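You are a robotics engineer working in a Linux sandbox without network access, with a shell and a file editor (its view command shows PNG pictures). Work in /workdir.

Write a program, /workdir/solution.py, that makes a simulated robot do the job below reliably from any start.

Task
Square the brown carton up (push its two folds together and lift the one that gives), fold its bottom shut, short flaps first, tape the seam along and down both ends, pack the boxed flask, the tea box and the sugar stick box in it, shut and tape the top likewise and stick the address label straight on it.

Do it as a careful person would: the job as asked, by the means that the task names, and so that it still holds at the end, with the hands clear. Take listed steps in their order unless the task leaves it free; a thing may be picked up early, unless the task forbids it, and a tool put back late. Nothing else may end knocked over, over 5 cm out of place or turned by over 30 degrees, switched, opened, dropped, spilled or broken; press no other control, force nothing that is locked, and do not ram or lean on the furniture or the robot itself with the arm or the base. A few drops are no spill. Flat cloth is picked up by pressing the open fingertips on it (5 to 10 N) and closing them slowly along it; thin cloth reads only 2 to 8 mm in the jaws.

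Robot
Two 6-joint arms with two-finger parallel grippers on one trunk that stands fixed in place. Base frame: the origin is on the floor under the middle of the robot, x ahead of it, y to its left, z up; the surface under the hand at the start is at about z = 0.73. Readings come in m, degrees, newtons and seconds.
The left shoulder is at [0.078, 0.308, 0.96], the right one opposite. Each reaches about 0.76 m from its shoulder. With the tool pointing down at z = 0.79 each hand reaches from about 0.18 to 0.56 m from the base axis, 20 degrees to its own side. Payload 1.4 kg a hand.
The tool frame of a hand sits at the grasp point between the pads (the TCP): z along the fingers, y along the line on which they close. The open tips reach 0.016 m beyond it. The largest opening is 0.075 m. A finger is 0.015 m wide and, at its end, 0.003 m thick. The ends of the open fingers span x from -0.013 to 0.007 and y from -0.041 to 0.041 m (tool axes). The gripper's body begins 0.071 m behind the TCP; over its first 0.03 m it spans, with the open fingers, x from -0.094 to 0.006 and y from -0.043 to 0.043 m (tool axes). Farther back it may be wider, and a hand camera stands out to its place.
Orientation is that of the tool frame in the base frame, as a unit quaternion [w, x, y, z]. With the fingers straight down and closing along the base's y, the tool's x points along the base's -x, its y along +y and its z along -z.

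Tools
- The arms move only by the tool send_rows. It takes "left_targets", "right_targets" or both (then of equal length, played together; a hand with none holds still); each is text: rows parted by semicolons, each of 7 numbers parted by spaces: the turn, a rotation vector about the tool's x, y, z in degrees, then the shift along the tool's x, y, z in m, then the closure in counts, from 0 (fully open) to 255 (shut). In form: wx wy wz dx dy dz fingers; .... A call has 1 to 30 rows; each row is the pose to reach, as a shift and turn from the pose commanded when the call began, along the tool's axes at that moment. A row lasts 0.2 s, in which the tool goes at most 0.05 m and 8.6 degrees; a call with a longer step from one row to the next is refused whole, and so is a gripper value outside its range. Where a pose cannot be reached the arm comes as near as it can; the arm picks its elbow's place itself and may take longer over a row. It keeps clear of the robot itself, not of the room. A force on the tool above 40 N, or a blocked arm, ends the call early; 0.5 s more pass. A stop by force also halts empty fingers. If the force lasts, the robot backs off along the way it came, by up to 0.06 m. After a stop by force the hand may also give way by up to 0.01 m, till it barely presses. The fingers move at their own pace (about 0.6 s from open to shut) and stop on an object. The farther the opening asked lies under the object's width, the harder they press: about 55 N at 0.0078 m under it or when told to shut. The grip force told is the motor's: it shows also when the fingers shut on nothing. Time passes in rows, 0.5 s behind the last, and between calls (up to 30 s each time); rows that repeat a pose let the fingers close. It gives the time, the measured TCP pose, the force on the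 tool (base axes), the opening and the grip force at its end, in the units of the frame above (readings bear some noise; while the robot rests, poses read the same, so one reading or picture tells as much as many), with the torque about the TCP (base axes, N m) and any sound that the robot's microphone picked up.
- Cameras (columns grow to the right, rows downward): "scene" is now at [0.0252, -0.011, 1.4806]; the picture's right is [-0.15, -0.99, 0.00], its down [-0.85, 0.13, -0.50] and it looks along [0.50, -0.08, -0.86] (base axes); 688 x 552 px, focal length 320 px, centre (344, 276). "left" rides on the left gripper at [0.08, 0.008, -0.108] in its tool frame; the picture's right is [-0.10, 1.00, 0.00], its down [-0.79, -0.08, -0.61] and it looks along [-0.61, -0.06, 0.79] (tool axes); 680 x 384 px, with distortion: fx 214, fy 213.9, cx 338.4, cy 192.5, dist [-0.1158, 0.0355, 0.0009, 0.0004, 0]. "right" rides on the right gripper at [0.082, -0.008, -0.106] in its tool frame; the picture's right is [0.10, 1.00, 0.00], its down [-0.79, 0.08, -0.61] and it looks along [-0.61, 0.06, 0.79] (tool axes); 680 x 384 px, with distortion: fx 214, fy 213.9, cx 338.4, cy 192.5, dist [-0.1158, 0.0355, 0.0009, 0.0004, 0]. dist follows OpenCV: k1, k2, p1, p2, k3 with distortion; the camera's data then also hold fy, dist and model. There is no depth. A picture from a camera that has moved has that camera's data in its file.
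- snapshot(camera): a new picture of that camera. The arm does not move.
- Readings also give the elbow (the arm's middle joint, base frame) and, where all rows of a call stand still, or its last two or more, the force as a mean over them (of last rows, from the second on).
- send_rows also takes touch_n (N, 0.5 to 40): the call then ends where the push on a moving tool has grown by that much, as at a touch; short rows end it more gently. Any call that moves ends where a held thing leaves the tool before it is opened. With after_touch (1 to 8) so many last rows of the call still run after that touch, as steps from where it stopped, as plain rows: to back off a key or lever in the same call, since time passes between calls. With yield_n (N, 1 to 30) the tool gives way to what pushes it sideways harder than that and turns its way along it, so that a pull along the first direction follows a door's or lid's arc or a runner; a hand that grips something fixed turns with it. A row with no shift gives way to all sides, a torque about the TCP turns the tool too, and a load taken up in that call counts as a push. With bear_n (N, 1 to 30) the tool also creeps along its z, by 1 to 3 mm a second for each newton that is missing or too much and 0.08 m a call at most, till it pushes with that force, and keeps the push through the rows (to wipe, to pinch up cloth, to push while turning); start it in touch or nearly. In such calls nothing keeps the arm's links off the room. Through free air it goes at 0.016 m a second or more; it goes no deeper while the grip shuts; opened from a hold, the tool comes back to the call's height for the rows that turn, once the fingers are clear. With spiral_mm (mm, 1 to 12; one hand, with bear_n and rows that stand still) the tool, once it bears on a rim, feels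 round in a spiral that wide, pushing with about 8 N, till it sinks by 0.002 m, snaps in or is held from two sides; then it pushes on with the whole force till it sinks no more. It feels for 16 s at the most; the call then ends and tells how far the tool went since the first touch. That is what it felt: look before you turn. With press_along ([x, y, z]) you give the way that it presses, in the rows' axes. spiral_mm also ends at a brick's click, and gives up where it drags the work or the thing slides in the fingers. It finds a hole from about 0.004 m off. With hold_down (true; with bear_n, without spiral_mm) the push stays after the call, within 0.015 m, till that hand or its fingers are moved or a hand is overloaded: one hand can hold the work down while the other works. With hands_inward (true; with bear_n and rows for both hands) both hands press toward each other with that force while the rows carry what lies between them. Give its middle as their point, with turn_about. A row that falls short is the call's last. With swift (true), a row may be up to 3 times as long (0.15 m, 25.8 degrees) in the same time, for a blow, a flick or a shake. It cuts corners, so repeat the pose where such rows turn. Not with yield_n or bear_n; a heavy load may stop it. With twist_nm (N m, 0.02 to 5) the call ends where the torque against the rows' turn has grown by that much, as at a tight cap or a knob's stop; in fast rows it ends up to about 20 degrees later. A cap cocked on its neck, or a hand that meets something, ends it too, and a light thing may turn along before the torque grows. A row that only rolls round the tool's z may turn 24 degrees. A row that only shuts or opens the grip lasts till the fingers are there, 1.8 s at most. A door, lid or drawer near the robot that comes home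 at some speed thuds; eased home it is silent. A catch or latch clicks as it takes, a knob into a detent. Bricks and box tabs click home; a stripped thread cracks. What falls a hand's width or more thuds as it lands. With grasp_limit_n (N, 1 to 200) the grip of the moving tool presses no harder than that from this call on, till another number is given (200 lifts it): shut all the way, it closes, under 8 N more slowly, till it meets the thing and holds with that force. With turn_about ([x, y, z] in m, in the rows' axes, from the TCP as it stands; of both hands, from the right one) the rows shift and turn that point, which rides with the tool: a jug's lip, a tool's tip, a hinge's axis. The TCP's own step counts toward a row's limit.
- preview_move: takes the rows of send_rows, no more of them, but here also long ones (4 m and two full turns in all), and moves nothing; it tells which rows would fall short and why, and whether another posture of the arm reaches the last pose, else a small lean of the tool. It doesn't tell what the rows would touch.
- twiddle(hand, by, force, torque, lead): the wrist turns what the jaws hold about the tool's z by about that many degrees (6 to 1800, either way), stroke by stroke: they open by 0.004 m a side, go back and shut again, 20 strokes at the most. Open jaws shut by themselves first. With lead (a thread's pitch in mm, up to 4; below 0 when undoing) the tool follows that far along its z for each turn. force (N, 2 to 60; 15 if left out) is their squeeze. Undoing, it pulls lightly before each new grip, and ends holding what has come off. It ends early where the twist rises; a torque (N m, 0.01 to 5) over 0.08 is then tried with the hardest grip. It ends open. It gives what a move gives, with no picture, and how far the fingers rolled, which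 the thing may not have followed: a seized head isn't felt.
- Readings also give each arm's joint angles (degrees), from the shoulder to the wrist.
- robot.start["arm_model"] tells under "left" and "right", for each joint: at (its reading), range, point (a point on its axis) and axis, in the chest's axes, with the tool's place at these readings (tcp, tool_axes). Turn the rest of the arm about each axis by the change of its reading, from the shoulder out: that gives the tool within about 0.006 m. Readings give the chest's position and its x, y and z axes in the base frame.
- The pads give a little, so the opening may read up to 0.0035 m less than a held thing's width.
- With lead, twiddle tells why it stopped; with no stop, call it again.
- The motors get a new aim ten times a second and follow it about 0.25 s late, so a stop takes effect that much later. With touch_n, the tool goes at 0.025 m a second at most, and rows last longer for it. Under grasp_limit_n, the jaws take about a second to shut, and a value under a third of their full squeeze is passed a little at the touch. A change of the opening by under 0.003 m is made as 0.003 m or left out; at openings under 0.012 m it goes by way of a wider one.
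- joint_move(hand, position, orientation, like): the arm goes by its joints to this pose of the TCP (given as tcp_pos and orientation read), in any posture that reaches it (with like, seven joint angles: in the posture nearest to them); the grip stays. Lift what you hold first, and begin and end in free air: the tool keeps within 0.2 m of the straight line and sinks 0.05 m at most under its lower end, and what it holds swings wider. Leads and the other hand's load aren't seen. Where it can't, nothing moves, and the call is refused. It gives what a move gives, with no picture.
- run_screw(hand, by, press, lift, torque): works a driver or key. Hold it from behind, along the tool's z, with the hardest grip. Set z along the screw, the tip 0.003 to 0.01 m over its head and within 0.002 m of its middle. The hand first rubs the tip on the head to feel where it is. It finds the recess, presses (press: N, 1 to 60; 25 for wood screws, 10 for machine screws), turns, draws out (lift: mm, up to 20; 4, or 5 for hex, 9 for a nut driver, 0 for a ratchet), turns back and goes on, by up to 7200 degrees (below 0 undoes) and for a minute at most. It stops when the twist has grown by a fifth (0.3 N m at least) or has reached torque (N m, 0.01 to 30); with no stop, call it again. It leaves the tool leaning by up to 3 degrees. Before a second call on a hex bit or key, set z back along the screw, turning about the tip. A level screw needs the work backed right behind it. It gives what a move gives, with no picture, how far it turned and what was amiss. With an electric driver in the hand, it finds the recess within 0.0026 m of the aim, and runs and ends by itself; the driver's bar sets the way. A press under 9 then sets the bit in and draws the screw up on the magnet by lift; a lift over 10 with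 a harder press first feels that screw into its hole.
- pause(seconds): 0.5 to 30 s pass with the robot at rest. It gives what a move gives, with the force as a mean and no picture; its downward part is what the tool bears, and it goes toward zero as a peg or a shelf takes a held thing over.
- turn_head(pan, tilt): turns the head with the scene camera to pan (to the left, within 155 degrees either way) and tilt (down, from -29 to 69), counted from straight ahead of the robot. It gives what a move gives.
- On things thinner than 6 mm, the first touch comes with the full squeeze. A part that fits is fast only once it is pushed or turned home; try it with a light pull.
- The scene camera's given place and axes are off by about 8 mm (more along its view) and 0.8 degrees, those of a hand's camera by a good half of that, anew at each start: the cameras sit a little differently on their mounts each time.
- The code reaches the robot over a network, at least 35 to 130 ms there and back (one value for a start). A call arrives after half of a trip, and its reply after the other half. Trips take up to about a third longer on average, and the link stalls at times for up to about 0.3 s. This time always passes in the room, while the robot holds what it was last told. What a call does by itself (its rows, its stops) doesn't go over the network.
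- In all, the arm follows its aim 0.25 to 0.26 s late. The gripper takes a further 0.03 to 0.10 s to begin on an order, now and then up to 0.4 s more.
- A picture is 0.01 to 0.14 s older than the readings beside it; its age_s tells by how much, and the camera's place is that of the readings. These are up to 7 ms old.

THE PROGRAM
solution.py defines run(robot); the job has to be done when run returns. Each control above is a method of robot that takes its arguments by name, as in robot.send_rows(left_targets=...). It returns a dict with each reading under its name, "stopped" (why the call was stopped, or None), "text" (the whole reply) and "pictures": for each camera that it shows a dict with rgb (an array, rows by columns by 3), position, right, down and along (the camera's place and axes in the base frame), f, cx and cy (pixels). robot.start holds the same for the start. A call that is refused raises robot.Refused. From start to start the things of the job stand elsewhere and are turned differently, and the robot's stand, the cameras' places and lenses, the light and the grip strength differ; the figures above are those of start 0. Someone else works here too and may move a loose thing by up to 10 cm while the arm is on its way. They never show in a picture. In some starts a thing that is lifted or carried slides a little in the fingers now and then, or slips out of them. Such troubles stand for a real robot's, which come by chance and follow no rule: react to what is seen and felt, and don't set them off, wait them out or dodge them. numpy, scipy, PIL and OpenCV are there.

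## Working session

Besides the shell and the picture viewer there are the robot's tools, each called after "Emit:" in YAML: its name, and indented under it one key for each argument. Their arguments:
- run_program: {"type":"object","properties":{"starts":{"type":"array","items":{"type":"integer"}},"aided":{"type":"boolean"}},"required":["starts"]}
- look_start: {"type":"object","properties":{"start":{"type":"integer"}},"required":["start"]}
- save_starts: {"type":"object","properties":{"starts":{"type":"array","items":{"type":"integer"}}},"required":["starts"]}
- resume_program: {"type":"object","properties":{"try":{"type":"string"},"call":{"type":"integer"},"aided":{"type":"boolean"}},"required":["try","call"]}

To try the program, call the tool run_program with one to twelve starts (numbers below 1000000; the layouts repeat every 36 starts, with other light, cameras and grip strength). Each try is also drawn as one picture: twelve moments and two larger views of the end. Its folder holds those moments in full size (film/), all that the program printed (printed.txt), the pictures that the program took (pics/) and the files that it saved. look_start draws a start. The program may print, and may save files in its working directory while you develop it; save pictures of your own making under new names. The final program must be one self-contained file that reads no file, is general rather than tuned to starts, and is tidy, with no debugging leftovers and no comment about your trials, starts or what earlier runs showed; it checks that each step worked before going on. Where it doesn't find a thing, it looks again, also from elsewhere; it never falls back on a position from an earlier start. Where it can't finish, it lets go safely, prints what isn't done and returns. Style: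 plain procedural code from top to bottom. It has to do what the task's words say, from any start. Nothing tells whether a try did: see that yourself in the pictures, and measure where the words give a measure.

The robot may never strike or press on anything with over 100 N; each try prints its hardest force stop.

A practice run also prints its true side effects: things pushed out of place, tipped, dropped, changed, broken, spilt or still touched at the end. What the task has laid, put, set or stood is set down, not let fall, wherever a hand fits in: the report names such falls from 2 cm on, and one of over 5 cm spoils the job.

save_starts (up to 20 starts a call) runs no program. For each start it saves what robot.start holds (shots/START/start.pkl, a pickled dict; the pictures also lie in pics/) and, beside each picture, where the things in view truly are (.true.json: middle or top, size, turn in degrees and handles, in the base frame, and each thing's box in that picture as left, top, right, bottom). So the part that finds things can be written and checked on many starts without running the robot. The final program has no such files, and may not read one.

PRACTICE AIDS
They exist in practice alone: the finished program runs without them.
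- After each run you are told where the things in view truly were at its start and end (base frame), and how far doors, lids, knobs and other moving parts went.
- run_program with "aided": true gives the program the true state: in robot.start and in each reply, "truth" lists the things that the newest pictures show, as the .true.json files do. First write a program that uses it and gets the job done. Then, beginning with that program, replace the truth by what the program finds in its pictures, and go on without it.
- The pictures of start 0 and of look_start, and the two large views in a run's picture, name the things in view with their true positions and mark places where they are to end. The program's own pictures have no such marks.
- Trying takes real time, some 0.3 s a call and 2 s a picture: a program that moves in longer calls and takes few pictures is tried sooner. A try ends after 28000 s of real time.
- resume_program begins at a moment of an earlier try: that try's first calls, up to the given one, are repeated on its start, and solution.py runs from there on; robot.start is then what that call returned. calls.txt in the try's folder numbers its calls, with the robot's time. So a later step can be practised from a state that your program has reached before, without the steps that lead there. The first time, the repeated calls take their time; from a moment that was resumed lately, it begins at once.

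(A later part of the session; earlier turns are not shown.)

```bash
cd /workdir; cat src/2_vision.py src/9_run.py
```

```text
# ---------------------------------------------------------------- pictures

# Colours are logarithms of red/green and blue/green, counted from the table's.
NEUTRAL = (0.18, -0.13)
BROWN = (0.38, -0.43)
ORANGE = (0.62, -0.73)
RED = (1.22, -0.14)
PLATE = block((0.039, 0, 0.87), (0.238, 0.856, 0))
FINGERS = [np.array(part) / 1000 for part in (
    [[5.6, -38.3, 16], [4.2, -41.2, 16], [-6.1, -37.5, 13.6], [-39.5, -37.5, -32.6], [7, -43.9, -12.8]],
    [[-39.5, -37.5, -32.6], [7, -43.9, -12.8], [7, -64.1, -61.7]],
    [[5, 37.7, 16], [4.8, 40.1, 16], [-7.4, 37.5, 14.9], [-39.7, 37.5, -36], [7, 43.9, -13.2]],
    [[-39.7, 37.5, -36], [7, 43.9, -13.2], [7, 59.4, -50.5], [7, 59.5, -70]])]


def project(view, points):
    d = (points - view["position"]) @ view["axes"]
    return view["middle"] + view["f"] * d[..., :2] / np.maximum(d[..., 2:], 0.02)


def on_level(view, pixels, z):
    rays = np.c_[(pixels - view["middle"]) / view["f"], np.ones(len(pixels))] @ view["axes"].T
    return view["position"] + rays * (z - view["position"][2]) / rays[:, 2:]


def corrected(view, error):
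    """The view of a camera that is shifted and turned on its mount."""
    return dict(view, position=view["position"] + view["axes"] @ error[:3], axes=view["axes"] @ Rotation.from_rotvec(error[3:]).as_matrix())


def carried(view, old, new):
    """The view of a camera that rides along from one pose of the tool to another."""
    R = new[1] @ old[1].T
    return dict(view, position=new[0] + R @ (view["position"] - old[0]), axes=R @ view["axes"])


def develop(picture, camera):
    """A picture without distortion and its colours, where the robot's readings place it."""
    rgb = np.asarray(picture["rgb"])
    if picture.get("dist") is not None:
        lens = np.array([[picture["f"], 0, picture["cx"]], [0, picture["fy"], picture["cy"]], [0, 0, 1]])
        rgb = cv2.undistort(rgb, lens, np.array(picture["dist"], float))
    light = np.log(cv2.GaussianBlur(rgb.astype(np.float32), (0, 0), 0.7) + 1)
    colour = np.dstack([light[..., 0] - light[..., 1], light[..., 2] - light[..., 1], light[..., 1]])
    if camera not in STATE["table colour"]:
        bright = colour[colour[..., 2] > np.percentile(colour[..., 2], 30)]
        blueness = bright[:, 1] - bright[:, 0]
        STATE["table colour"][camera] = np.median(bright[blueness > np.percentile(blueness, 95) - 0.08], axis=0)
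    return {"rgb": rgb, "colour": colour - STATE["table colour"][camera], "f": picture["f"], "position": np.array(picture["position"]),
            "axes": np.column_stack([picture[k] for k in ("right", "down", "along")]),
            "middle": np.array([picture["cx"], picture["cy"]]) - 0.5}


def look(camera="scene"):
    """A new picture, from where the camera truly is, with the parts marked that the arms hide."""
    STATE["last"] = STATE["robot"].snapshot(camera=camera)
    view = corrected(develop(STATE["last"]["pictures"][camera], camera), STATE["mount"][camera])
    if camera in HANDS:
        view = carried(view, read_pose(camera), pose(camera))
    arms = np.zeros(view["rgb"].shape[:2], np.uint8)
    for hand in HANDS:
        middles, radii = present_body(hand)
        middles, radii = np.vstack([middles, np.linspace(root(hand), middles[0], 6)]), np.r_[radii, np.full(6, 0.06)]
        for pixel, depth, radius in zip(project(view, middles), (middles - view["position"]) @ view["axes"][:, 2], radii):
            if depth > 0.05:
                cv2.circle(arms, (int(pixel[0]), int(pixel[1])), int(view["f"] * (radius + 0.02) / depth), 1, -1)
    grey = (distance(view, NEUTRAL) < 0.13) | (view["colour"][..., 2] < -1.6)
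    solid = cv2.morphologyEx((grey * arms).astype(np.uint8), cv2.MORPH_OPEN, np.ones((4, 4)))
    return dict(view, hidden=cv2.dilate(solid, np.ones((5, 5))) > 0)


def distance(view, colour):
    return np.hypot(view["colour"][..., 0] - colour[0], view["colour"][..., 1] - colour[1])


def tinted(view, colour):
    """Evidence for a colour: +1 on it, -1 on the table and on grey, NaN on other colours and behind the arms."""
    length = np.hypot(*colour)
    along = view["colour"][..., :2] @ colour / length
    aside = view["colour"][..., :2] @ (colour[1], -colour[0]) / length
    other = (np.abs(aside) > 0.16 + 0.1 * length) & (distance(view, NEUTRAL) > 0.13)
    return np.where(other | view["hidden"], np.nan, np.clip(2 * along / length - 1, -1, 1)).astype(np.float32)


def in_front(view, points):
    return ((points - view["position"]) @ view["axes"][:, 2]).min() > 0.03


def outline(view, parts):
    mask = np.zeros(view["rgb"].shape[:2], np.uint8)
    for part in parts:
        if in_front(view, part):
            cv2.fillConvexPoly(mask, cv2.convexHull(np.round(16 * project(view, part)).astype(np.int32)), 1, shift=4)
    return mask


def edge_points(view, parts, evidence, reach):
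    """Where the evidence steps down near the outline of the parts: the two corners of each edge, the place between
    them, the outward direction and the pixel."""
    uv, first, spots = project(view, np.concatenate(parts)), 0, [np.zeros((0, 3))]
    for part in parts:
        hull = first + cv2.convexHull(uv[first:first + len(part)].astype(np.float32), returnPoints=False)[:, 0]
        first += len(part)
        for i, j in zip(hull, np.roll(hull, -1)) if in_front(view, part) else ():
            count = min(int(np.linalg.norm(uv[j] - uv[i]) / 2.5), 60)
            spots.append(np.c_[np.full(count, i), np.full(count, j), (np.arange(count) + 0.5) / max(count, 1)])
    i, j, part = np.concatenate(spots).T
    i, j, part = i.astype(int), j.astype(int), part[:, None]
    along = (uv[j] - uv[i]) / np.linalg.norm(uv[j] - uv[i], axis=1)[:, None]
    out = along[:, ::-1] * [1, -1]
    at = uv[i] + part * (uv[j] - uv[i])
    outer = map_coordinates(outline(view, parts), (at + 1.8 * out).T[::-1], order=0, cval=1) == 0
    i, j, part, along, out, at = (a[outer] for a in (i, j, part, along, out, at))
    offsets = np.arange(-reach - 2, reach + 2.1, 0.25)
    across = at[:, None] + offsets[:, None] * out[:, None]
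    line = np.mean([map_coordinates(evidence, (across + k * along[:, None]).T[::-1], order=1, cval=np.nan).T for k in (-1, 0, 1)], axis=0)
    step = np.nan_to_num(sum(line[:, 8 - k:len(offsets) - 8 - k] - line[:, 8 + k:len(offsets) - 8 + k] for k in (2, 4, 6, 8)) / 8)
    best = (step * (1 - 0.3 * (offsets[8:-8] / reach) ** 2)).argmax(1)
    keep = (step.max(1) > 0.3) & (best > 0) & (best < step.shape[1] - 1)
    return [a[keep] for a in (i, j, part, out, at + offsets[8 + best][:, None] * out)]


def fit(scenes, guess, spread, reaches=(10, 6, 3, 2)):
    """Moves a model till its outline lies on the steps of the evidence. scenes(x) gives, for each picture, the view,
    the model's convex parts and the evidence. Returns x and how many points of the outline agree with it."""
    x, spread = np.array(guess, float), np.array(spread, float)
    for reach in reaches:
        found = [edge_points(*scene, reach) for scene in scenes(x)]

        def misfit(x):
            gaps = []
            for (view, parts, _), (i, j, part, out, at) in zip(scenes(x), found):
                uv = project(view, np.concatenate(parts))
                gaps.append(((uv[i] + part * (uv[j] - uv[i]) - at) * out).sum(1))
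            return np.concatenate(gaps)

        gaps, step = misfit(x), np.zeros(len(x))
        slopes = np.column_stack([(misfit(x + 0.01 * change) - gaps) / 0.01 for change in np.diag(spread)])
        for scale in (1, 0.5, 0.25, 0.25, 0.25):
            weights = 1 / (1 + ((gaps + slopes @ step) / (scale * reach)) ** 2) / max(reach, 3) ** 2
            step = -np.linalg.solve(slopes.T * weights @ slopes + np.eye(len(x)), slopes.T * weights @ gaps + (x - guess) / spread)
        x = x + step * spread
    return x, int((np.abs(gaps + slopes @ step) < 1).sum())


def climb(view, model, evidence, guess, spread):
    """Shifts a model till it covers as much of the evidence as it can. Returns what it covers and its parameters."""
    evidence = np.nan_to_num(evidence)

    def cover(x):
        mask = outline(view, model(x))
        left, top, width, height = cv2.boundingRect(mask)
        window = np.s_[top:top + height, left:left + width]
        return (evidence[window] * mask[window]).sum() - 3 * (((x - guess) / spread) ** 2).sum()

    x = np.array(guess, float)
    best = cover(x)
    for scale in (1, 0.5, 0.25, 0.12):
        for _ in range(8):
            before = best
            for change in np.vstack([np.diag(spread), -np.diag(spread)]) * scale:
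                score = cover(x + change)
                if score > best:
                    best, x = score, x + change
            if best == before:
                break
    return best, x


def locate(view, model, evidence, guesses, spread):
    """The parameters of a model that suit a picture best, and how well they do: 1 for a whole and sharp match."""
    spread = np.array(spread, float)
    x = max((climb(view, model, evidence, np.array(guess, float), spread) for guess in guesses), key=lambda found: found[0])[1]
    x = fit(lambda x: [(view, model(x), evidence)], x, spread)[0]
    mask = outline(view, model(x))
    width = int(np.sqrt(mask.sum()) / 8) * 2 + 5
    inside, around = evidence[mask > 0], evidence[cv2.dilate(mask, np.ones((width, width))) > mask]
    if min(np.isfinite(inside).sum() - 0.3 * len(inside), np.isfinite(around).sum() - 0.3 * len(around)) <= 0:
        return x, 0.0
    return x, (np.nanmean(inside) - np.nanmean(around)) / 2


def blobs(view, evidence, z, count=2):
    """Where the largest patches of evidence lie over the table, taken to be at the height z."""
    mask = cv2.morphologyEx((np.nan_to_num(evidence) > 0).astype(np.uint8), cv2.MORPH_CLOSE, np.ones((5, 5)))
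    _, _, stats, middles = cv2.connectedComponentsWithStats(cv2.morphologyEx(mask, cv2.MORPH_OPEN, np.ones((3, 3))))
    spots = on_level(view, middles[1:], z)[np.argsort(-stats[1:, cv2.CC_STAT_AREA]), :2]
    near, left = STATE["edges"]
    return spots[(spots[:, 0] > near - 0.05) & (spots[:, 0] < 1.05) & (spots[:, 1] < left + 0.05) & (spots[:, 1] > -0.9)][:count]


# ---------------------------------------------------------------- the things

BOXES = {"flask": ((0.17, 0.054, 0.054), (-0.13, 0.07)), "tea": ((0.115, 0.052, 0.042), (-0.27, -0.46)), "sugar": ((0.11, 0.045, 0.035), (0.63, 0.07))}
ROLL = np.array([[0.033 + 0.055 * cos(a), 0.0075 + 0.055 * sin(a), w] for a in range(0, 360, 20) for w in (-0.024, 0.024)])
GUN = [ROLL, block((-0.09, -0.018, 0), (0.126, 0.022, 0.03))]
LABEL = block((-0.026, 0, 0.075), (0.114, 0.076, 0))
LEAFLET = np.array([[-0.0965, -0.21, 0], [-0.0965, 0.21, 0], [0, -0.21, 0.265], [0, 0.21, 0.265]])
FLAT = [np.array([[u + du, v, np.interp(v, (0.035, 0.203), (0.0135, 0.0055))] for du in (0, 0.091) for v in strip])
        for u in (-0.1365, -0.0455, 0.0455) for strip in ((0.203, 0.12), (0.12, 0.035), (0.035, -0.045), (-0.045, -0.125), (-0.125, -0.203))]


def shape(name, view):
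    """A thing's parts in its own frame, the evidence for it in a picture, its size and the yaws at which to look for it."""
    light = np.where(view["hidden"], np.nan, view["colour"][..., 2])
    if name in BOXES:
        size, colour = BOXES[name]
        size = THINGS[name][2] if name in THINGS else size
        return [block((0, 0, size[2] / 2), size)], tinted(view, colour), size, range(0, 180, 45)
    if name == "gun":
        warm = np.maximum(view["colour"][..., :2] @ (1.0, -1.0) - 0.3, 2 * view["colour"][..., 0] - 1.2)
        warm = np.where(np.isnan(light) | (distance(view, BROWN) < 0.12), np.nan, np.clip(3 * warm - 1.5, -1, 1))
        return [part + 0.029 * Z for part in GUN], warm, (0.307, 0.125, 0.058), range(0, 360, 45)
    if name == "feeder":
        dark = np.where(distance(view, NEUTRAL) < 0.12, 1, np.clip(-2.5 * light - 1.2, -1, 1))
        dark = np.where(np.isnan(light) | (distance(view, (0.08, -0.04)) > 0.2) | (view["colour"][..., 0] < -0.06), -1, dark)
        return [block((0, 0, 0.0375), (0.118, 0.12, 0.075)), LABEL], dark, (0.118, 0.12, 0.075), (-20, 20)
    if name == "leaflet":
        white = np.where(distance(view, NEUTRAL) < 0.1, np.clip(8 * light - 1.5, -1, 1), -1).astype(np.float32)
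        return [LEAFLET], cv2.morphologyEx(white, cv2.MORPH_CLOSE, np.ones((9, 9))), (0.193, 0.42, 0.265), (-15, 15)
    return FLAT, tinted(view, BROWN), (0.273, 0.413, 0.014), (-20, 20)


def find(name, view):
    """Looks for a thing near where it was, then anywhere on the table, and notes its place. Tells whether it is seen."""
    parts, evidence, size, yaws = shape(name, view)
    spread = (0.02, 0.02, 12)
    x, match = None, 0
    if name in THINGS:
        centre, yaw, _ = THINGS[name]
        x, match = locate(view, lambda x: posed(parts, *x), evidence, [(*centre[:2], yaw)], spread)
    if match < 0.6:
        guesses = [(*spot, yaw) for spot in blobs(view, evidence, TABLE + size[2] / 2) for yaw in yaws]
        if guesses:
            x, match = max((x, match), locate(view, lambda x: posed(parts, *x), evidence, guesses, spread), key=lambda found: found[1])
    STATE.setdefault("match", {})[name] = match
    if match > 0.5:
        THINGS[name] = (on_table(*x[:2]), wrap(x[2]), size)
    return match > 0.5


def find_edges(view):
    """The x of the table's near edge and the y of its left edge."""
    blue = ((distance(view, (0, 0)) < 0.07) & (view["colour"][..., 2] > -0.45)).astype(np.uint8)
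    _, labels, stats, _ = cv2.connectedComponentsWithStats(cv2.morphologyEx(blue, cv2.MORPH_OPEN, np.ones((3, 3))))
    spots = on_level(view, np.argwhere(labels == 1 + stats[1:, cv2.CC_STAT_AREA].argmax())[:, ::-1], TABLE)
    STATE["edges"] = np.percentile(spots[:, 0], 0.5), np.percentile(spots[:, 1], 99.7)


def survey(*needed):
    """Notes anew where all loose things are. Where a needed one isn't seen, looks again with the hands aside and the head turned."""
    for pan in (None, -10, 15, -35):
        if pan is not None:
            rest(*[hand for hand in HANDS if not ARMS[hand]["held"] and not ARMS[hand]["way"][3].any()])
            STATE["robot"].turn_head(pan=pan, tilt=62)
        view = look()
        seen = [name for name in sorted({*THINGS, *needed} - {"carton"}) if find(name, view)]
        if pan is not None:
            STATE["robot"].turn_head(pan=-10, tilt=62)
        if set(needed) <= set(seen):
            return view
    raise Trouble("can't find the " + " and the ".join(sorted(set(needed) - set(seen))))


# ---------------------------------------------------------------- calibration

LOOKS = {"left": [((0.30, 0.12, 0.90), (-25, 85, 0)), ((0.42, 0.10, 0.88), (-40, 60, 0)), ((0.40, 0.20, 0.90), (20, 75, 0)),
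                  ((0.42, 0.05, 0.90), (-75, 35, 50)), ((0.42, 0.05, 0.90), (-60, 30, -60))],
         "right": [((0.30, -0.30, 0.90), (20, 85, 0)), ((0.42, -0.25, 0.88), (5, 55, 0)), ((0.40, -0.45, 0.90), (30, 70, 0)),
                   ((0.43, -0.28, 0.88), (55, 46, 0)), ((0.42, -0.22, 0.90), (20, 30, -90))]}


def calibrate_scene():
    """Finds how the scene camera sits on its mount from the outline of the robot's own base plate."""
    STATE["robot"].turn_head(pan=-10, tilt=62)
    view = look()
    dark = -2 * np.exp(2 * view["colour"][..., 2])
    error, agree = fit(lambda x: [(corrected(view, x), [PLATE], dark)], np.zeros(6), (0.01, 0.01, 0.02, 0.02, 0.02, 0.02), (14, 7, 4, 2, 2))
    if agree < 60:
        raise Trouble("the base plate isn't seen")
    STATE["mount"]["scene"] = STATE["mount"]["scene"] + error
    find_edges(corrected(view, error))


def take_looks(hand):
    """Pictures of the things from several postures, each with the pose at which it was taken."""
    looks = []
    for p, angles in LOOKS[hand]:
        travel(hand, way(p, tool(*angles), 0.075))
        looks.append((look(hand), joints(hand), pose(hand)))
    rest(hand)
    return looks


def calibrate_arm(hand, looks, home):
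    """Finds the hand camera's place from the fingers in its pictures, then the offsets of the joints from the things in them.
    The readings' position is about true in the posture `home`."""
    view, _, (p, R) = looks[0]
    light = np.log(cv2.GaussianBlur(np.max([v["rgb"].mean(2) for v, _, _ in looks], axis=0), (0, 0), 0.7) + 1)
    dark = 1 - (np.clip(light - np.median(light[300:330, 300:380]), 0.15, 0.75) - 0.15) / 0.3
    fingers = [p + (part * [1, SIDE[hand], 1]) @ R.T for part in FINGERS]
    mount = fit(lambda x: [(corrected(view, np.r_[x, 0, 0, 0]), fingers, dark)], np.zeros(3), np.full(3, 0.005), (24, 16, 10, 5, 3, 2))[0]
    marks = []
    for view, q, at in looks:
        for name in (*BOXES, "flat"):
            parts, evidence = shape(name, view)[:2]
            marks.append((posed(parts, *THINGS[name][0][:2], THINGS[name][1]), evidence))

    def shift(x):
        return forward(hand, home)[0][4] - forward(hand, home + x[:6])[0][4] + x[6:9]

    def scenes(x):
        views = []
        for view, q, at in looks:
            points, axes = forward(hand, q + x[:6])
            views += [carried(corrected(view, np.r_[mount, x[9:]]), at, (points[4] + shift(x), axes))] * 4
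        return [(view, *mark) for view, mark in zip(views, marks)]

    x, agree = fit(scenes, np.zeros(12), (0.7, 0.7, 0.7, 2.5, 2.5, 2.5) + (0.002,) * 3 + (0.005,) * 3, (24, 16, 10, 6, 3, 2))
    if agree < 300:
        raise Trouble("the %s hand's pictures don't match the scene" % hand)
    STATE["mount"][hand] = np.r_[mount, x[9:]]
    STATE.setdefault("match", {})[hand] = agree
    ARMS[hand].update(offset=x[:6], shift=shift(x))
    ARMS[hand]["way"] = way(*pose(hand), 0.075)


def get_bearings():
    rest(*HANDS)
    STATE["table colour"].clear()
    calibrate_scene()
    THINGS.clear()
    names = (*BOXES, "flat", "gun", "feeder", "leaflet")
    survey(*names)
    STATE.setdefault("gun place", THINGS["gun"])
    for hand in HANDS:
        while not ARMS[hand]["offset"].any():
            before, looks = dict(THINGS), take_looks(hand)
            survey(*names)
            if all(np.linalg.norm(before[name][0] - THINGS[name][0]) < 0.01 for name in (*BOXES, "flat")):
                calibrate_arm(hand, looks, ARMS[hand]["home"])


# ---------------------------------------------------------------- the job

def begin(robot):
    STATE.update({"robot": robot, "last": robot.start, "table colour": {}, "mount": {camera: np.zeros(6) for camera in ("scene", *HANDS)}})
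    THINGS.clear()
    THINGS.update(unseen=(on_table(0.6, -0.2), 0, (0.8, 1.4, 0.08)), leaflet=(on_table(0.7, -0.2), 0, (0.2, 0.8, 0.27)))
    for hand in HANDS:
        ARMS[hand] = {"offset": np.zeros(6), "shift": np.zeros(3), "trim": np.zeros(6), "held": [], "aim": read_pose(hand)}
        ARMS[hand].update(way=way(*read_pose(hand), 0.075), home=joints(hand))
```

```bash
cd /workdir/dev; for f in base.py steps.py steps2.py flip.py close.py; do echo "#### $f"; cat $f; done
```

```text
#### base.py


def heading(degrees):
    return np.array([np.cos(np.radians(degrees)), np.sin(np.radians(degrees)), 0.0])


def cos(degrees):
    return np.cos(np.radians(degrees))


def sin(degrees):
    return np.sin(np.radians(degrees))


def box_frame():
    """standing carton from the truth: middle, yaw of the long walls' normal"""
    truth(show=False); truth(show=False)
    c = TRUTH["brown carton"]
    return np.array(c["centre"]) + 0.087 * heading(c["yaw"] + 90), c["yaw"] + 90


def at_box(hand, box, s, n, h, toe, lean, spin=0, width=0.0, finger=0, push=(0, 0, 0), x=0.003, twist=0.0):
    """fingertip at s toward the hand's own end, n toward the far wall, h over the rim; finger: +1 or -1 on the tool's y"""
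    c, yaw, rim = box
    side = SIDE[hand]
    axes = np.column_stack([side * heading(yaw + 90), heading(yaw), Z])
    R = turn(heading(yaw + 90), -lean) @ turn(heading(yaw), -side * toe) @ tool(yaw + spin, 90)
    tip = np.array([*c[:2], rim]) + axes @ [s, n, h]
    spot = np.array([x, finger * (width / 2 + 0.002), 0.016])
    return way(tip - R @ spot, R, width, axes @ push, tip, -twist * heading(yaw + 90))
#### steps.py

def heading(degrees):
    return np.array([np.cos(np.radians(degrees)), np.sin(np.radians(degrees)), 0.0])


def shift_item(name, x, y, yaw):
    t = TRUTH[name]
    c = np.array(t["centre"]); length, width, height = t["size"]
    c[2] = 0.73 + max(0.022, height - 0.02)
    goal = np.array([x, y, c[2]])
    best = max((min(ik("left", c, tool(a, 90 - b))[1], ik("left", c + 0.08 * Z, tool(a, 90 - b))[1], ik("left", goal + 0.08 * Z, tool(yaw, 90 - b))[1], 15) - 0.1 * abs(b - 10), a, b)
               for a in (t["yaw"], t["yaw"] + 180) for b in range(-10, 50, 5))
    R, Rg = tool(best[1], 90 - best[2]), tool(yaw, 90 - best[2])
    jump("left", c + 0.08 * Z, R)
    move("left", (c + 0.04 * Z, R, counts(width + 0.02)), (c, R), speed=0.1)
    move("left", (c, R, 255), grasp_limit_n=12)
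    rep("grip " + name, ["left"])
    move("left", (c + 0.075 * Z, R), (goal + 0.075 * Z, Rg)); rep("carry", ["left"])
    move("left", (goal - 0.002 * Z, Rg), speed=0.08)
    move("left", (goal, Rg, counts(width + 0.02)))
    move("left", (goal + 0.08 * Z, Rg))


def drag(x, y, yaw):
    c = TRUTH["brown carton"]
    a = c["yaw"] + 90
    p = np.array(c["centre"]) - 0.04 * heading(a + 90); p[2] = 0.744 + 0.015
    g = np.array([x, y, p[2]]) - 0.04 * heading(yaw + 90)
    R, Rg = tool(a, 75), tool(yaw, 75)
    jump("right", p + 0.06 * Z, R)
    move("right", (p + 0.01 * Z, R, 0), leaning("right", p, R, -5 * Z), speed=0.08); rep("press", ["right"])
    d = unit(g - p)
    move("right", leaning("right", g, Rg, -5 * Z + 2.5 * d), speed=0.08, spin=20); rep("dragged", ["right"])
    move("right", (pose("right")[0] + 0.08 * Z, Rg))


def square(top=118):
    c = TRUTH["brown carton"]
    u = turn(Z, c["yaw"] + 90) @ X; v = np.cross(Z, u)
    fl = np.array(c["centre"]) + 0.12 * v; fl[2] = 0.73
    fr = fl - 0.41 * v
    down = turn(v, -20) @ frame(-Z, x=-u)
    RL = turn(u, -47) @ down; RR = turn(u, 45) @ down
    tipl = np.array([0, 0, 0.016]); tipr = np.array([0, -0.039, 0.016])
    pl = fl + 0.018 * v - RL @ tipl
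    pr = fr - 0.02 * v - RR @ tipr
    jump("left", pl + 0.1 * Z, RL); jump("right", pr + 0.1 * Z, RR)
    follow({"left": [(pl + 0.02 * Z, RL, 255)], "right": [(pr + 0.02 * Z, RR, 0)]}, grasp_limit_n=200)
    follow({"left": [(pl - 0.006 * Z, RL)], "right": [(pr - 0.006 * Z, RR)]}, speed=0.03); rep("touch"); print(pl, pr)
    pl[2] = pose("left")[0][2]; pr[2] = pose("right")[0][2]
    follow({"left": [leaning("left", pl - 0.018 * v, RL, -4 * v - 2 * Z)], "right": [leaning("right", pr + 0.02 * v, RR, 4 * v - 1 * Z)]}, speed=0.04); rep("push"); truth()
    pl = pose("left")[0]; pr = pose("right")[0]
    def fold(a):
        return 0.17 * ((1 - np.cos(np.radians(a))) * v + np.sin(np.radians(a)) * Z)
    lift = 0.41 * ((1 - np.cos(np.radians(15))) * v + np.sin(np.radians(15)) * Z)
    d = unit(0.41 * v - lift)
    for f in (4, 7, 10, 13):
        follow({"left": [leaning("left", pl, RL, -f * v - 2 * Z)], "right": [leaning("right", pr + lift, RR, f * d + 0.7 * Z)]}, speed=0.06); rep("f %d" % f); truth()
    for a in (55, 75, 90, 105, top):
        d = unit(0.41 * v - fold(a))
        follow({"left": [leaning("left", pl, RL, -3 * v - 2 * Z)], "right": [leaning("right", pr + fold(a), RR, 3.5 * d)]}, speed=0.06); rep("arc %d" % a); truth()
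    p = pose("right")[0]
    move("right", (p - 0.06 * v + 0.01 * Z, RR), (p - 0.16 * v + 0.04 * Z, RR), speed=0.06); truth()
    move("left", (pl + 0.04 * v + 0.02 * Z, RL), (pl + 0.1 * v + 0.12 * Z, RL)); truth()

#### steps2.py


def cos(degrees):
    return np.cos(np.radians(degrees))


def sin(degrees):
    return np.sin(np.radians(degrees))


def square2(top=145):
    c = TRUTH["brown carton"]
    u = turn(Z, c["yaw"] + 90) @ X; v = np.cross(Z, u)
    fl = np.array(c["centre"]) + 0.12 * v; fl[2] = 0.73
    fr = fl - 0.41 * v
    RL = turn(u, -47) @ turn(v, -20) @ frame(-Z, x=-u)
    pl = fl + 0.018 * v - RL @ [0, 0, 0.016]
    spot = np.array([0, 0.007, 0.006])
    def axes(lean):
        return turn(u, -lean) @ turn(v, -np.interp(lean, [20, 40], [8, 22])) @ frame(-Z, x=-u)
    def right(length, tilt, lean, push):
        C = A + length * (-cos(tilt) * v + sin(tilt) * Z)
        return leaning("right", C - axes(lean) @ spot, axes(lean), push, C)
    def along(tilt):
        return cos(tilt) * v - sin(tilt) * Z
    RR = axes(-15)
    pr = fr - 0.02 * v - RR @ [0, 0, 0.016]
    jump("left", pl + 0.1 * Z, RL); jump("right", pr + 0.1 * Z, RR)
    follow({"left": [(pl + 0.02 * Z, RL, 255)], "right": [(pr + 0.02 * Z, RR, 255)]}, grasp_limit_n=200)
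    follow({"left": [(pl - 0.006 * Z, RL)], "right": [(pr - 0.004 * Z, RR)]}, speed=0.03); rep("touch")
    pl[2] = pose("left")[0][2]; pr[2] = pose("right")[0][2]
    follow({"left": [leaning("left", pl - 0.018 * v, RL, -4 * v - 4 * Z)], "right": [leaning("right", pr + 0.02 * v, RR, 6 * v - 1 * Z)]}, speed=0.04); rep("push")
    pl = pose("left")[0]; p, R = pose("right")
    A = p + R @ spot + 0.41 * v
    follow({"left": [leaning("left", pl, RL, -4 * v - 4 * Z)], "right": [right(0.41, t, 1.2 * t - 15, 6 * along(t) + 0.4 * Z) for t in (5, 10, 15, 20, 25, 30)]}, speed=0.1); rep("tilt", ["right"]); truth()
    for f in (12, 16, 19, 22, 25, 28, 31):
        follow({"left": [leaning("left", pl, RL, -0.3 * f * v - (3 + 0.2 * f) * Z)] * 4, "right": [right(0.41, 30, 21, f * along(30) + 0.4 * Z)] * 4}, speed=0.08)
        p, R = pose("right")
        span = np.linalg.norm(p + R @ spot - A)
        print("f", f, round(span, 3), force("right").round())
        if span < 0.39:
            break
    def arc(a):
        x, z = 0.237 + 0.167 * cos(a), 0.167 * sin(a)
        tilt = np.degrees(np.arctan2(z, x))
        return right(np.hypot(x, z), tilt, np.interp(a, [70, 105, 125], [15, 33, 40]), 3 * along(np.interp(a, [90, 120], [tilt, 85])))
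    for a in (75, 90, 105):
        follow({"left": [leaning("left", pl, RL, -2 * v - 3 * Z)], "right": [arc(a)]}, speed=0.06); truth()
    move("left", (pl + 0.06 * v + 0.03 * Z, RL), (pl + 0.2 * v + 0.15 * Z, RL)); truth()
    for a in range(115, top + 1, 10):
        move("right", arc(a), speed=0.06); truth()
    move("right", *[arc(a) for a in range(top, 80, -10)], speed=0.06); truth()
    p, R = pose("right")
    move("right", (p - 0.05 * v + 0.04 * Z, R), speed=0.06); truth()


def carton_frame():
    truth(show=False)
    c = TRUTH["brown carton"]
    return np.array(c["centre"]), c["yaw"]


def tumble(start, yaw, goal, goal_yaw, long_half, high_half, toe=45, p0=22):
    """start, goal: centre over the table; long_half: half extent away from the robot at the start"""
    def at(hand, k, gap, rise, f):
        s = SIDE[hand]
        a = yaw + (goal_yaw - yaw) * k / 90
        v = heading(a + 90)
        R = turn(Z, a) @ turn(Y, p0 + k - 90) @ turn(X, -s * toe) @ np.diag([-1.0, 1, -1])
        c = np.array([*(np.array(start[:2]) + (np.array(goal[:2]) - start[:2]) * k / 90), 0.73 + long_half * sin(k) + high_half * cos(k) + rise])
        tip = c + s * (0.1235 + gap) * v
        return leaning(hand, tip - 0.016 * R[:, 2], R, -s * f * v + (0.4 * Z if rise > 0 else 0 * Z), tip) + (255,)
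    for hand in HANDS:
        p, R, _ = at(hand, 0, 0.04, 0, 0)
        jump(hand, p + 0.1 * Z, R)
    follow({h: [at(h, 0, 0.04, 0, 0), at(h, 0, 0.01, 0, 0)] for h in HANDS}, speed=0.12)
    follow({h: [at(h, 0, 0, 0, 6)] for h in HANDS}, speed=0.05); rep("squeeze"); truth()
    follow({h: [at(h, k, 0, 0.015, 6) for k in (0, 15, 30, 45)] for h in HANDS}, speed=0.08, spin=25); truth()
    follow({h: [at(h, k, 0, 0.015, 6) for k in (60, 75, 90)] + [at(h, 90, 0, -0.004, 6)] for h in HANDS}, speed=0.08, spin=25); rep("down"); truth()
    follow({h: [at(h, 90, 0.0, 0, 0), at(h, 90, 0.04, 0, 0)] for h in HANDS}, speed=0.08); truth()
#### flip.py


def lay_gun(point, yaw):
    def at(rise=0.0, width=0.0, weight=0.0):
        return with_gun(turn(Z, yaw), np.array([*point[:2], 0.756 + rise]), GRASP, HOLD, width, weight=weight)
    travel("right", at(0.13, weight=3.8))
    move("right", at(0.03, weight=3.8), speed=0.15)
    move("right", at(0.0, weight=3.8), at(-0.004), speed=0.05); rep("laid", ["right"])
    move("right", at(0, 0.05), at(0, 0.05), at(0, 0.05), at(0.09, 0.05), speed=0.1)


def tumble(c, yaw, goal, goal_yaw, toe=42, f=5):
    """Takes the near end of the bottom-up carton between the outer fingers and lifts it till the carton stands on its far end."""
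    start = c[:2] - 0.1 * heading(yaw)[:2]
    def at(hand, k, gap, rise=0.0, f=0.0, back=0.0):
        side = SIDE[hand]
        part = min(k / 70, 1)
        a = yaw + (goal_yaw - yaw) * part
        t = side * heading(a + 90)
        R = turn(Z, a) @ turn(Y, np.interp(k, [0, 90], [22 if side > 0 else 44, 84 if side > 0 else 76]) - 90) @ turn(X, -side * toe) @ np.diag([-1.0, 1, -1])
        tip = np.array([*(start + (goal[:2] - start) * part), 0.73 + 0.2235 * sin(k) + 0.128 * cos(k) + rise]) + (0.0885 + gap) * t - back * heading(a)
        return way(tip - R @ [-0.003, side * 0.0375, 0.016], R, 0.075, -f * t + 0.4 * Z * (k > 0), tip)
    for hand in HANDS:
        jump(hand, *at(hand, 0, 0.07, 0.07, 0, 0.01))
    follow({h: [at(h, 0, 0.04, 0, 0, 0.01), at(h, 0, 0.015)] for h in HANDS}, speed=0.12, grasp_limit_n=200)
    for hand in HANDS:
        trim(hand)
    follow({h: [at(h, 0, 0, 0, f)] for h in HANDS}, speed=0.06); rep("squeeze"); truth()
    follow({h: [at(h, k, 0, 0.005, f) for k in (10, 25, 45)] for h in HANDS}, speed=0.08, spin=30); rep("45"); truth()
    follow({h: [at(h, 60, 0, 0.012, f), at(h, 90, 0, 0.04, f)] for h in HANDS}, speed=0.08, spin=30); rep("up"); truth()
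    follow({h: [at(h, 90, 0, -0.008, f)] for h in HANDS}, speed=0.06, spin=30); rep("down"); truth()
    untrim(*HANDS)
    follow({h: [at(h, 90, 0), at(h, 90, 0.02), at(h, 90, 0.05, 0.03)] for h in HANDS}, speed=0.1); truth()


def stand(start, yaw, goal, goal_yaw, high, first=22, last=70):
    """Pinches the upper near flap of the lying carton and stands it up; start: middle of the walls."""
    far = 0.189 if high < 0.2 else 0.104
    foot0 = np.array([*start[:2], 0.73]) + (far - 0.052) * heading(yaw)
    foot1 = np.array([*goal[:2], 0.73]) - (high + 0.002) / 2 * heading(goal_yaw)
    def at(k, pitch, flap, part, rise=0.0, back=0.0, width=0.0):
        a = yaw + (goal_yaw - yaw) * part
        hinge = far * (sin(k) * Z - cos(k) * X) + high * (cos(k) * Z + sin(k) * X)
        p = foot0 + (foot1 - foot0) * part + rise * Z + turn(Z, a) @ (hinge + (0.07 + back) * (sin(flap) * Z - cos(flap) * X))
        return way(p, turn(Z, a) @ turn(Y, pitch) @ tool(20, 0, -90), width, 0.5 * Z * (k > 0))
    travel("right", at(0, first, 0, 0, 0.0, 0.06))
    move("right", at(0, first, 0, 0, 0, 0.05, 0.06), at(0, first, 0, 0, 0, 0, 0.06), speed=0.1)
    move("right", at(0, first, 0, 0), grasp_limit_n=15); rep("pinch", ["right"])
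    move("right", at(22, 22, 22, 0, 0.004), at(40, 40, 40, 0.4, 0.012), at(55, 55, 55, 0.8, 0.012), at(last - 2, last - 2, last - 2, 1, 0.008), speed=0.12, spin=30); truth()
    move("right", *[at(k, last, last, 1, -0.002) for k in (last, 78)], speed=0.06, spin=25); truth()
    move("right", at(78, last, 72, 1, 0, 0, 0.02), at(78, last, 72, 1, 0, 0, 0.02), at(84, last - 2, 84, 1, 0, 0, 0.03), at(90, last - 4, 92, 1, 0, 0, 0.04), at(90, last - 4, 86, 1, 0, 0, 0.075),
         at(90, 56, 88, 1, 0, 0.05, 0.075), speed=0.06); truth()
#### close.py


LEAN = 35
LAST = 72


def blend(box, goal, part):
    return box[0] + (goal[0] - box[0]) * part, box[1] + (goal[1] - box[1]) * part, box[2]


def both(*ways, **options):
    return follow({hand: [make(hand) for make in ways] for hand in HANDS}, **options)


def short_flaps(box, goal, deep):
    def pinch(box, h, width, pull=0.0):
        return lambda hand: at_box(hand, box, 0.1218, -0.01, h, 0, LEAN, 0, width, push=(pull, 0, 0))
    def finger(out, h, push=(0, 0, 0)):
        return lambda hand: at_box(hand, goal, 0.1218 + out, -0.01, h - 0.0045, 0, LEAN, 0, 0.075, -SIDE[hand], push)
    def fold(phi, r, f):
        return finger(0.004 * cos(phi) - r * sin(phi), r * cos(phi) + 0.004 * sin(phi), (-f * cos(phi), 0, -f * sin(phi)))
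    for hand in HANDS:
        travel(hand, pinch(box, 0.12, 0.06)(hand))
    both(pinch(box, 0.11, 0.06), pinch(box, 0.055, 0.06), speed=0.08)
    both(pinch(box, 0.055, 0), grasp_limit_n=15)
    both(*[pinch(blend(box, goal, part), 0.057, 0, 3) for part in (0.25, 0.5, 0.75, 1)], speed=0.07, spin=25); rep("pull"); truth()
    both(pinch(goal, 0.057, 0), pinch(goal, 0.057, 0.04), pinch(goal, 0.057, 0.04), pinch(goal, 0.105, 0.04), speed=0.08)
    both(finger(0.02, 0.11), finger(0.02, 0.068), speed=0.1)
    both(fold(0, 0.068, 3), fold(15, 0.068, 3), fold(30, 0.068, 3), fold(45, 0.068, 3.5), fold(60, 0.063, 4), fold(75, 0.056, 5), fold(90, 0.052, 5), speed=0.06); rep("90"); truth()
    both(fold(115, 0.054, 7), speed=0.05); rep("115"); truth()
    if deep:
        both(lambda hand: at_box(hand, goal, 0.118, -0.01, -0.026, 0, LEAN, 0, 0, push=(0, 0, -5)), grasp_limit_n=25); rep("pinch"); truth()
    both(fold(90, 0.052, 2), fold(60, 0.06, 0), finger(-0.04, 0.12), speed=0.08); truth()


def long_flaps(box, goal_yaw):
    def edge(s, n, h, toe, lean, f=0):
        return at_box("right", box, s, n, h, toe, lean, -90, push=(0, 0, -f), x=-0.013)
    def press(h, f, n=0.022):
        return at_box("right", box, 0.01, n, h, 32, np.interp(h, [0.02, 0.1], [0, 12]), -90, push=(0, -0.2 * f, -f), x=-0.013)
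    def roll(side, phi, *rest, **more):
        return rolled(box, side, phi, *rest, **more)
    travel("left", roll(1, 0, 0.06, 0, 0, 0.06, 0.03))
    travel("right", edge(-0.058, -0.02, 0.12, 38, 15))
    move("right", edge(-0.05, -0.03, 0.08, 42, 6), edge(-0.05, -0.036, 0.06, 46, 3), speed=0.08, grasp_limit_n=200); trim("right"); rep("above", ["right"])
    move("right", edge(-0.066, -0.036, 0.045, 48, 3), edge(-0.066, -0.036, 0.01, 40, 3, 3), edge(-0.058, -0.036, -0.016, 38, 3, 5), speed=0.05); rep("edge", ["right"]); truth()
    move("left", roll(1, 0, 0.06, 0, 0, 0.05, 0.01), roll(1, 0, 0.06, 0, 0), speed=0.06)
    move("left", roll(1, 0, 0, 0, 0), grasp_limit_n=50)
    move("left", *[roll(1, phi) for phi in (15, 30, 42, 52)], speed=0.05, spin=20); truth()
    untrim("right")
    move("right", edge(-0.04, -0.036, 0.06, 38, 6), edge(0.01, -0.02, 0.11, 34, 12), speed=0.08)
    box = (box[0], goal_yaw, box[2])
    move("left", roll(1, 55), roll(1, 64), roll(1, LAST), speed=0.05, spin=20); rep("last", ["left"]); truth()
    move("right", press(0.1, 0), press(0.04, 0), speed=0.1)
    follow({"right": [press(0.022, 0), press(0.016, 7)], "left": [roll(1, LAST), roll(1, LAST, 0, 1, 0.1)]}, speed=0.05); rep("taken"); truth()
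    move("left", roll(1, LAST, 0.014, 0, 0), roll(1, LAST, 0.014, 0, 0), roll(1, LAST, 0.014, 0, 0, 0.06), speed=0.08)
    move("right", press(0.006, 8), speed=0.05); rep("flat", ["right"]); truth()
    if not MOCK: box = (*upright_frame(), box[2]); print(box)
    move("left", roll(1, 0, 0.06, 0, 0, 0.06, 0.02), roll(-1, 0, 0.06, 0, 0, 0.06, 0.01), roll(-1, 0, 0.06, 0, 0, -0.005), speed=0.1)
    move("left", roll(-1, 0, 0, 0, 0, -0.005), grasp_limit_n=50)
    move("left", *[roll(-1, phi, down=2 if phi < 50 else 4, out=-0.005) for phi in (15, 30, 45, 55, 64, LAST)], speed=0.05, spin=20); rep("last", ["left"]); truth()
    move("right", press(0.03, 2), at_box("right", box, 0.1, 0, 0.13, 20, 25, -90, 0.075), speed=0.08); rep("held"); truth()
    return box


def hand_over(box):
    travel("right", across(box, -0.02, 0.09))
    move("right", across(box, -0.02, 0.03), speed=0.08, grasp_limit_n=200); trim("right")
    follow({"right": [across(box, -0.02, 0.02), across(box, -0.02, 0.016, 8)], "left": [rolled(box, -1, LAST), rolled(box, -1, LAST, 0, 1, 0.1)]}, speed=0.06); rep("both"); truth()
    move("left", rolled(box, -1, LAST, 0.014, 0, 0, 0, 0.005), rolled(box, -1, LAST, 0.014, 0, 0, 0, 0.005), rolled(box, -1, LAST, 0.014, 0, 0, 0.065, 0.025), speed=0.08)
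    move("right", across(box, -0.02, 0.0, 13), speed=0.06); rep("flat", ["right"]); truth()
    if not MOCK: box = (*upright_frame(), box[2]); print(box)
    move("left", straddle(box, 0.05, 0, 0.06), straddle(box, 0.04), straddle(box, 0.012), speed=0.1)
    follow({"left": [straddle(box, 0.004), straddle(box, 0.004, 15)], "right": [across(box, -0.02, 0, 13), across(box, -0.02, 0, 0)]}, speed=0.05)
    untrim("right")
    move("right", across(box, -0.02, 0.05), across(box, -0.12, 0.12), speed=0.1); rep("held"); truth()
    return box
```

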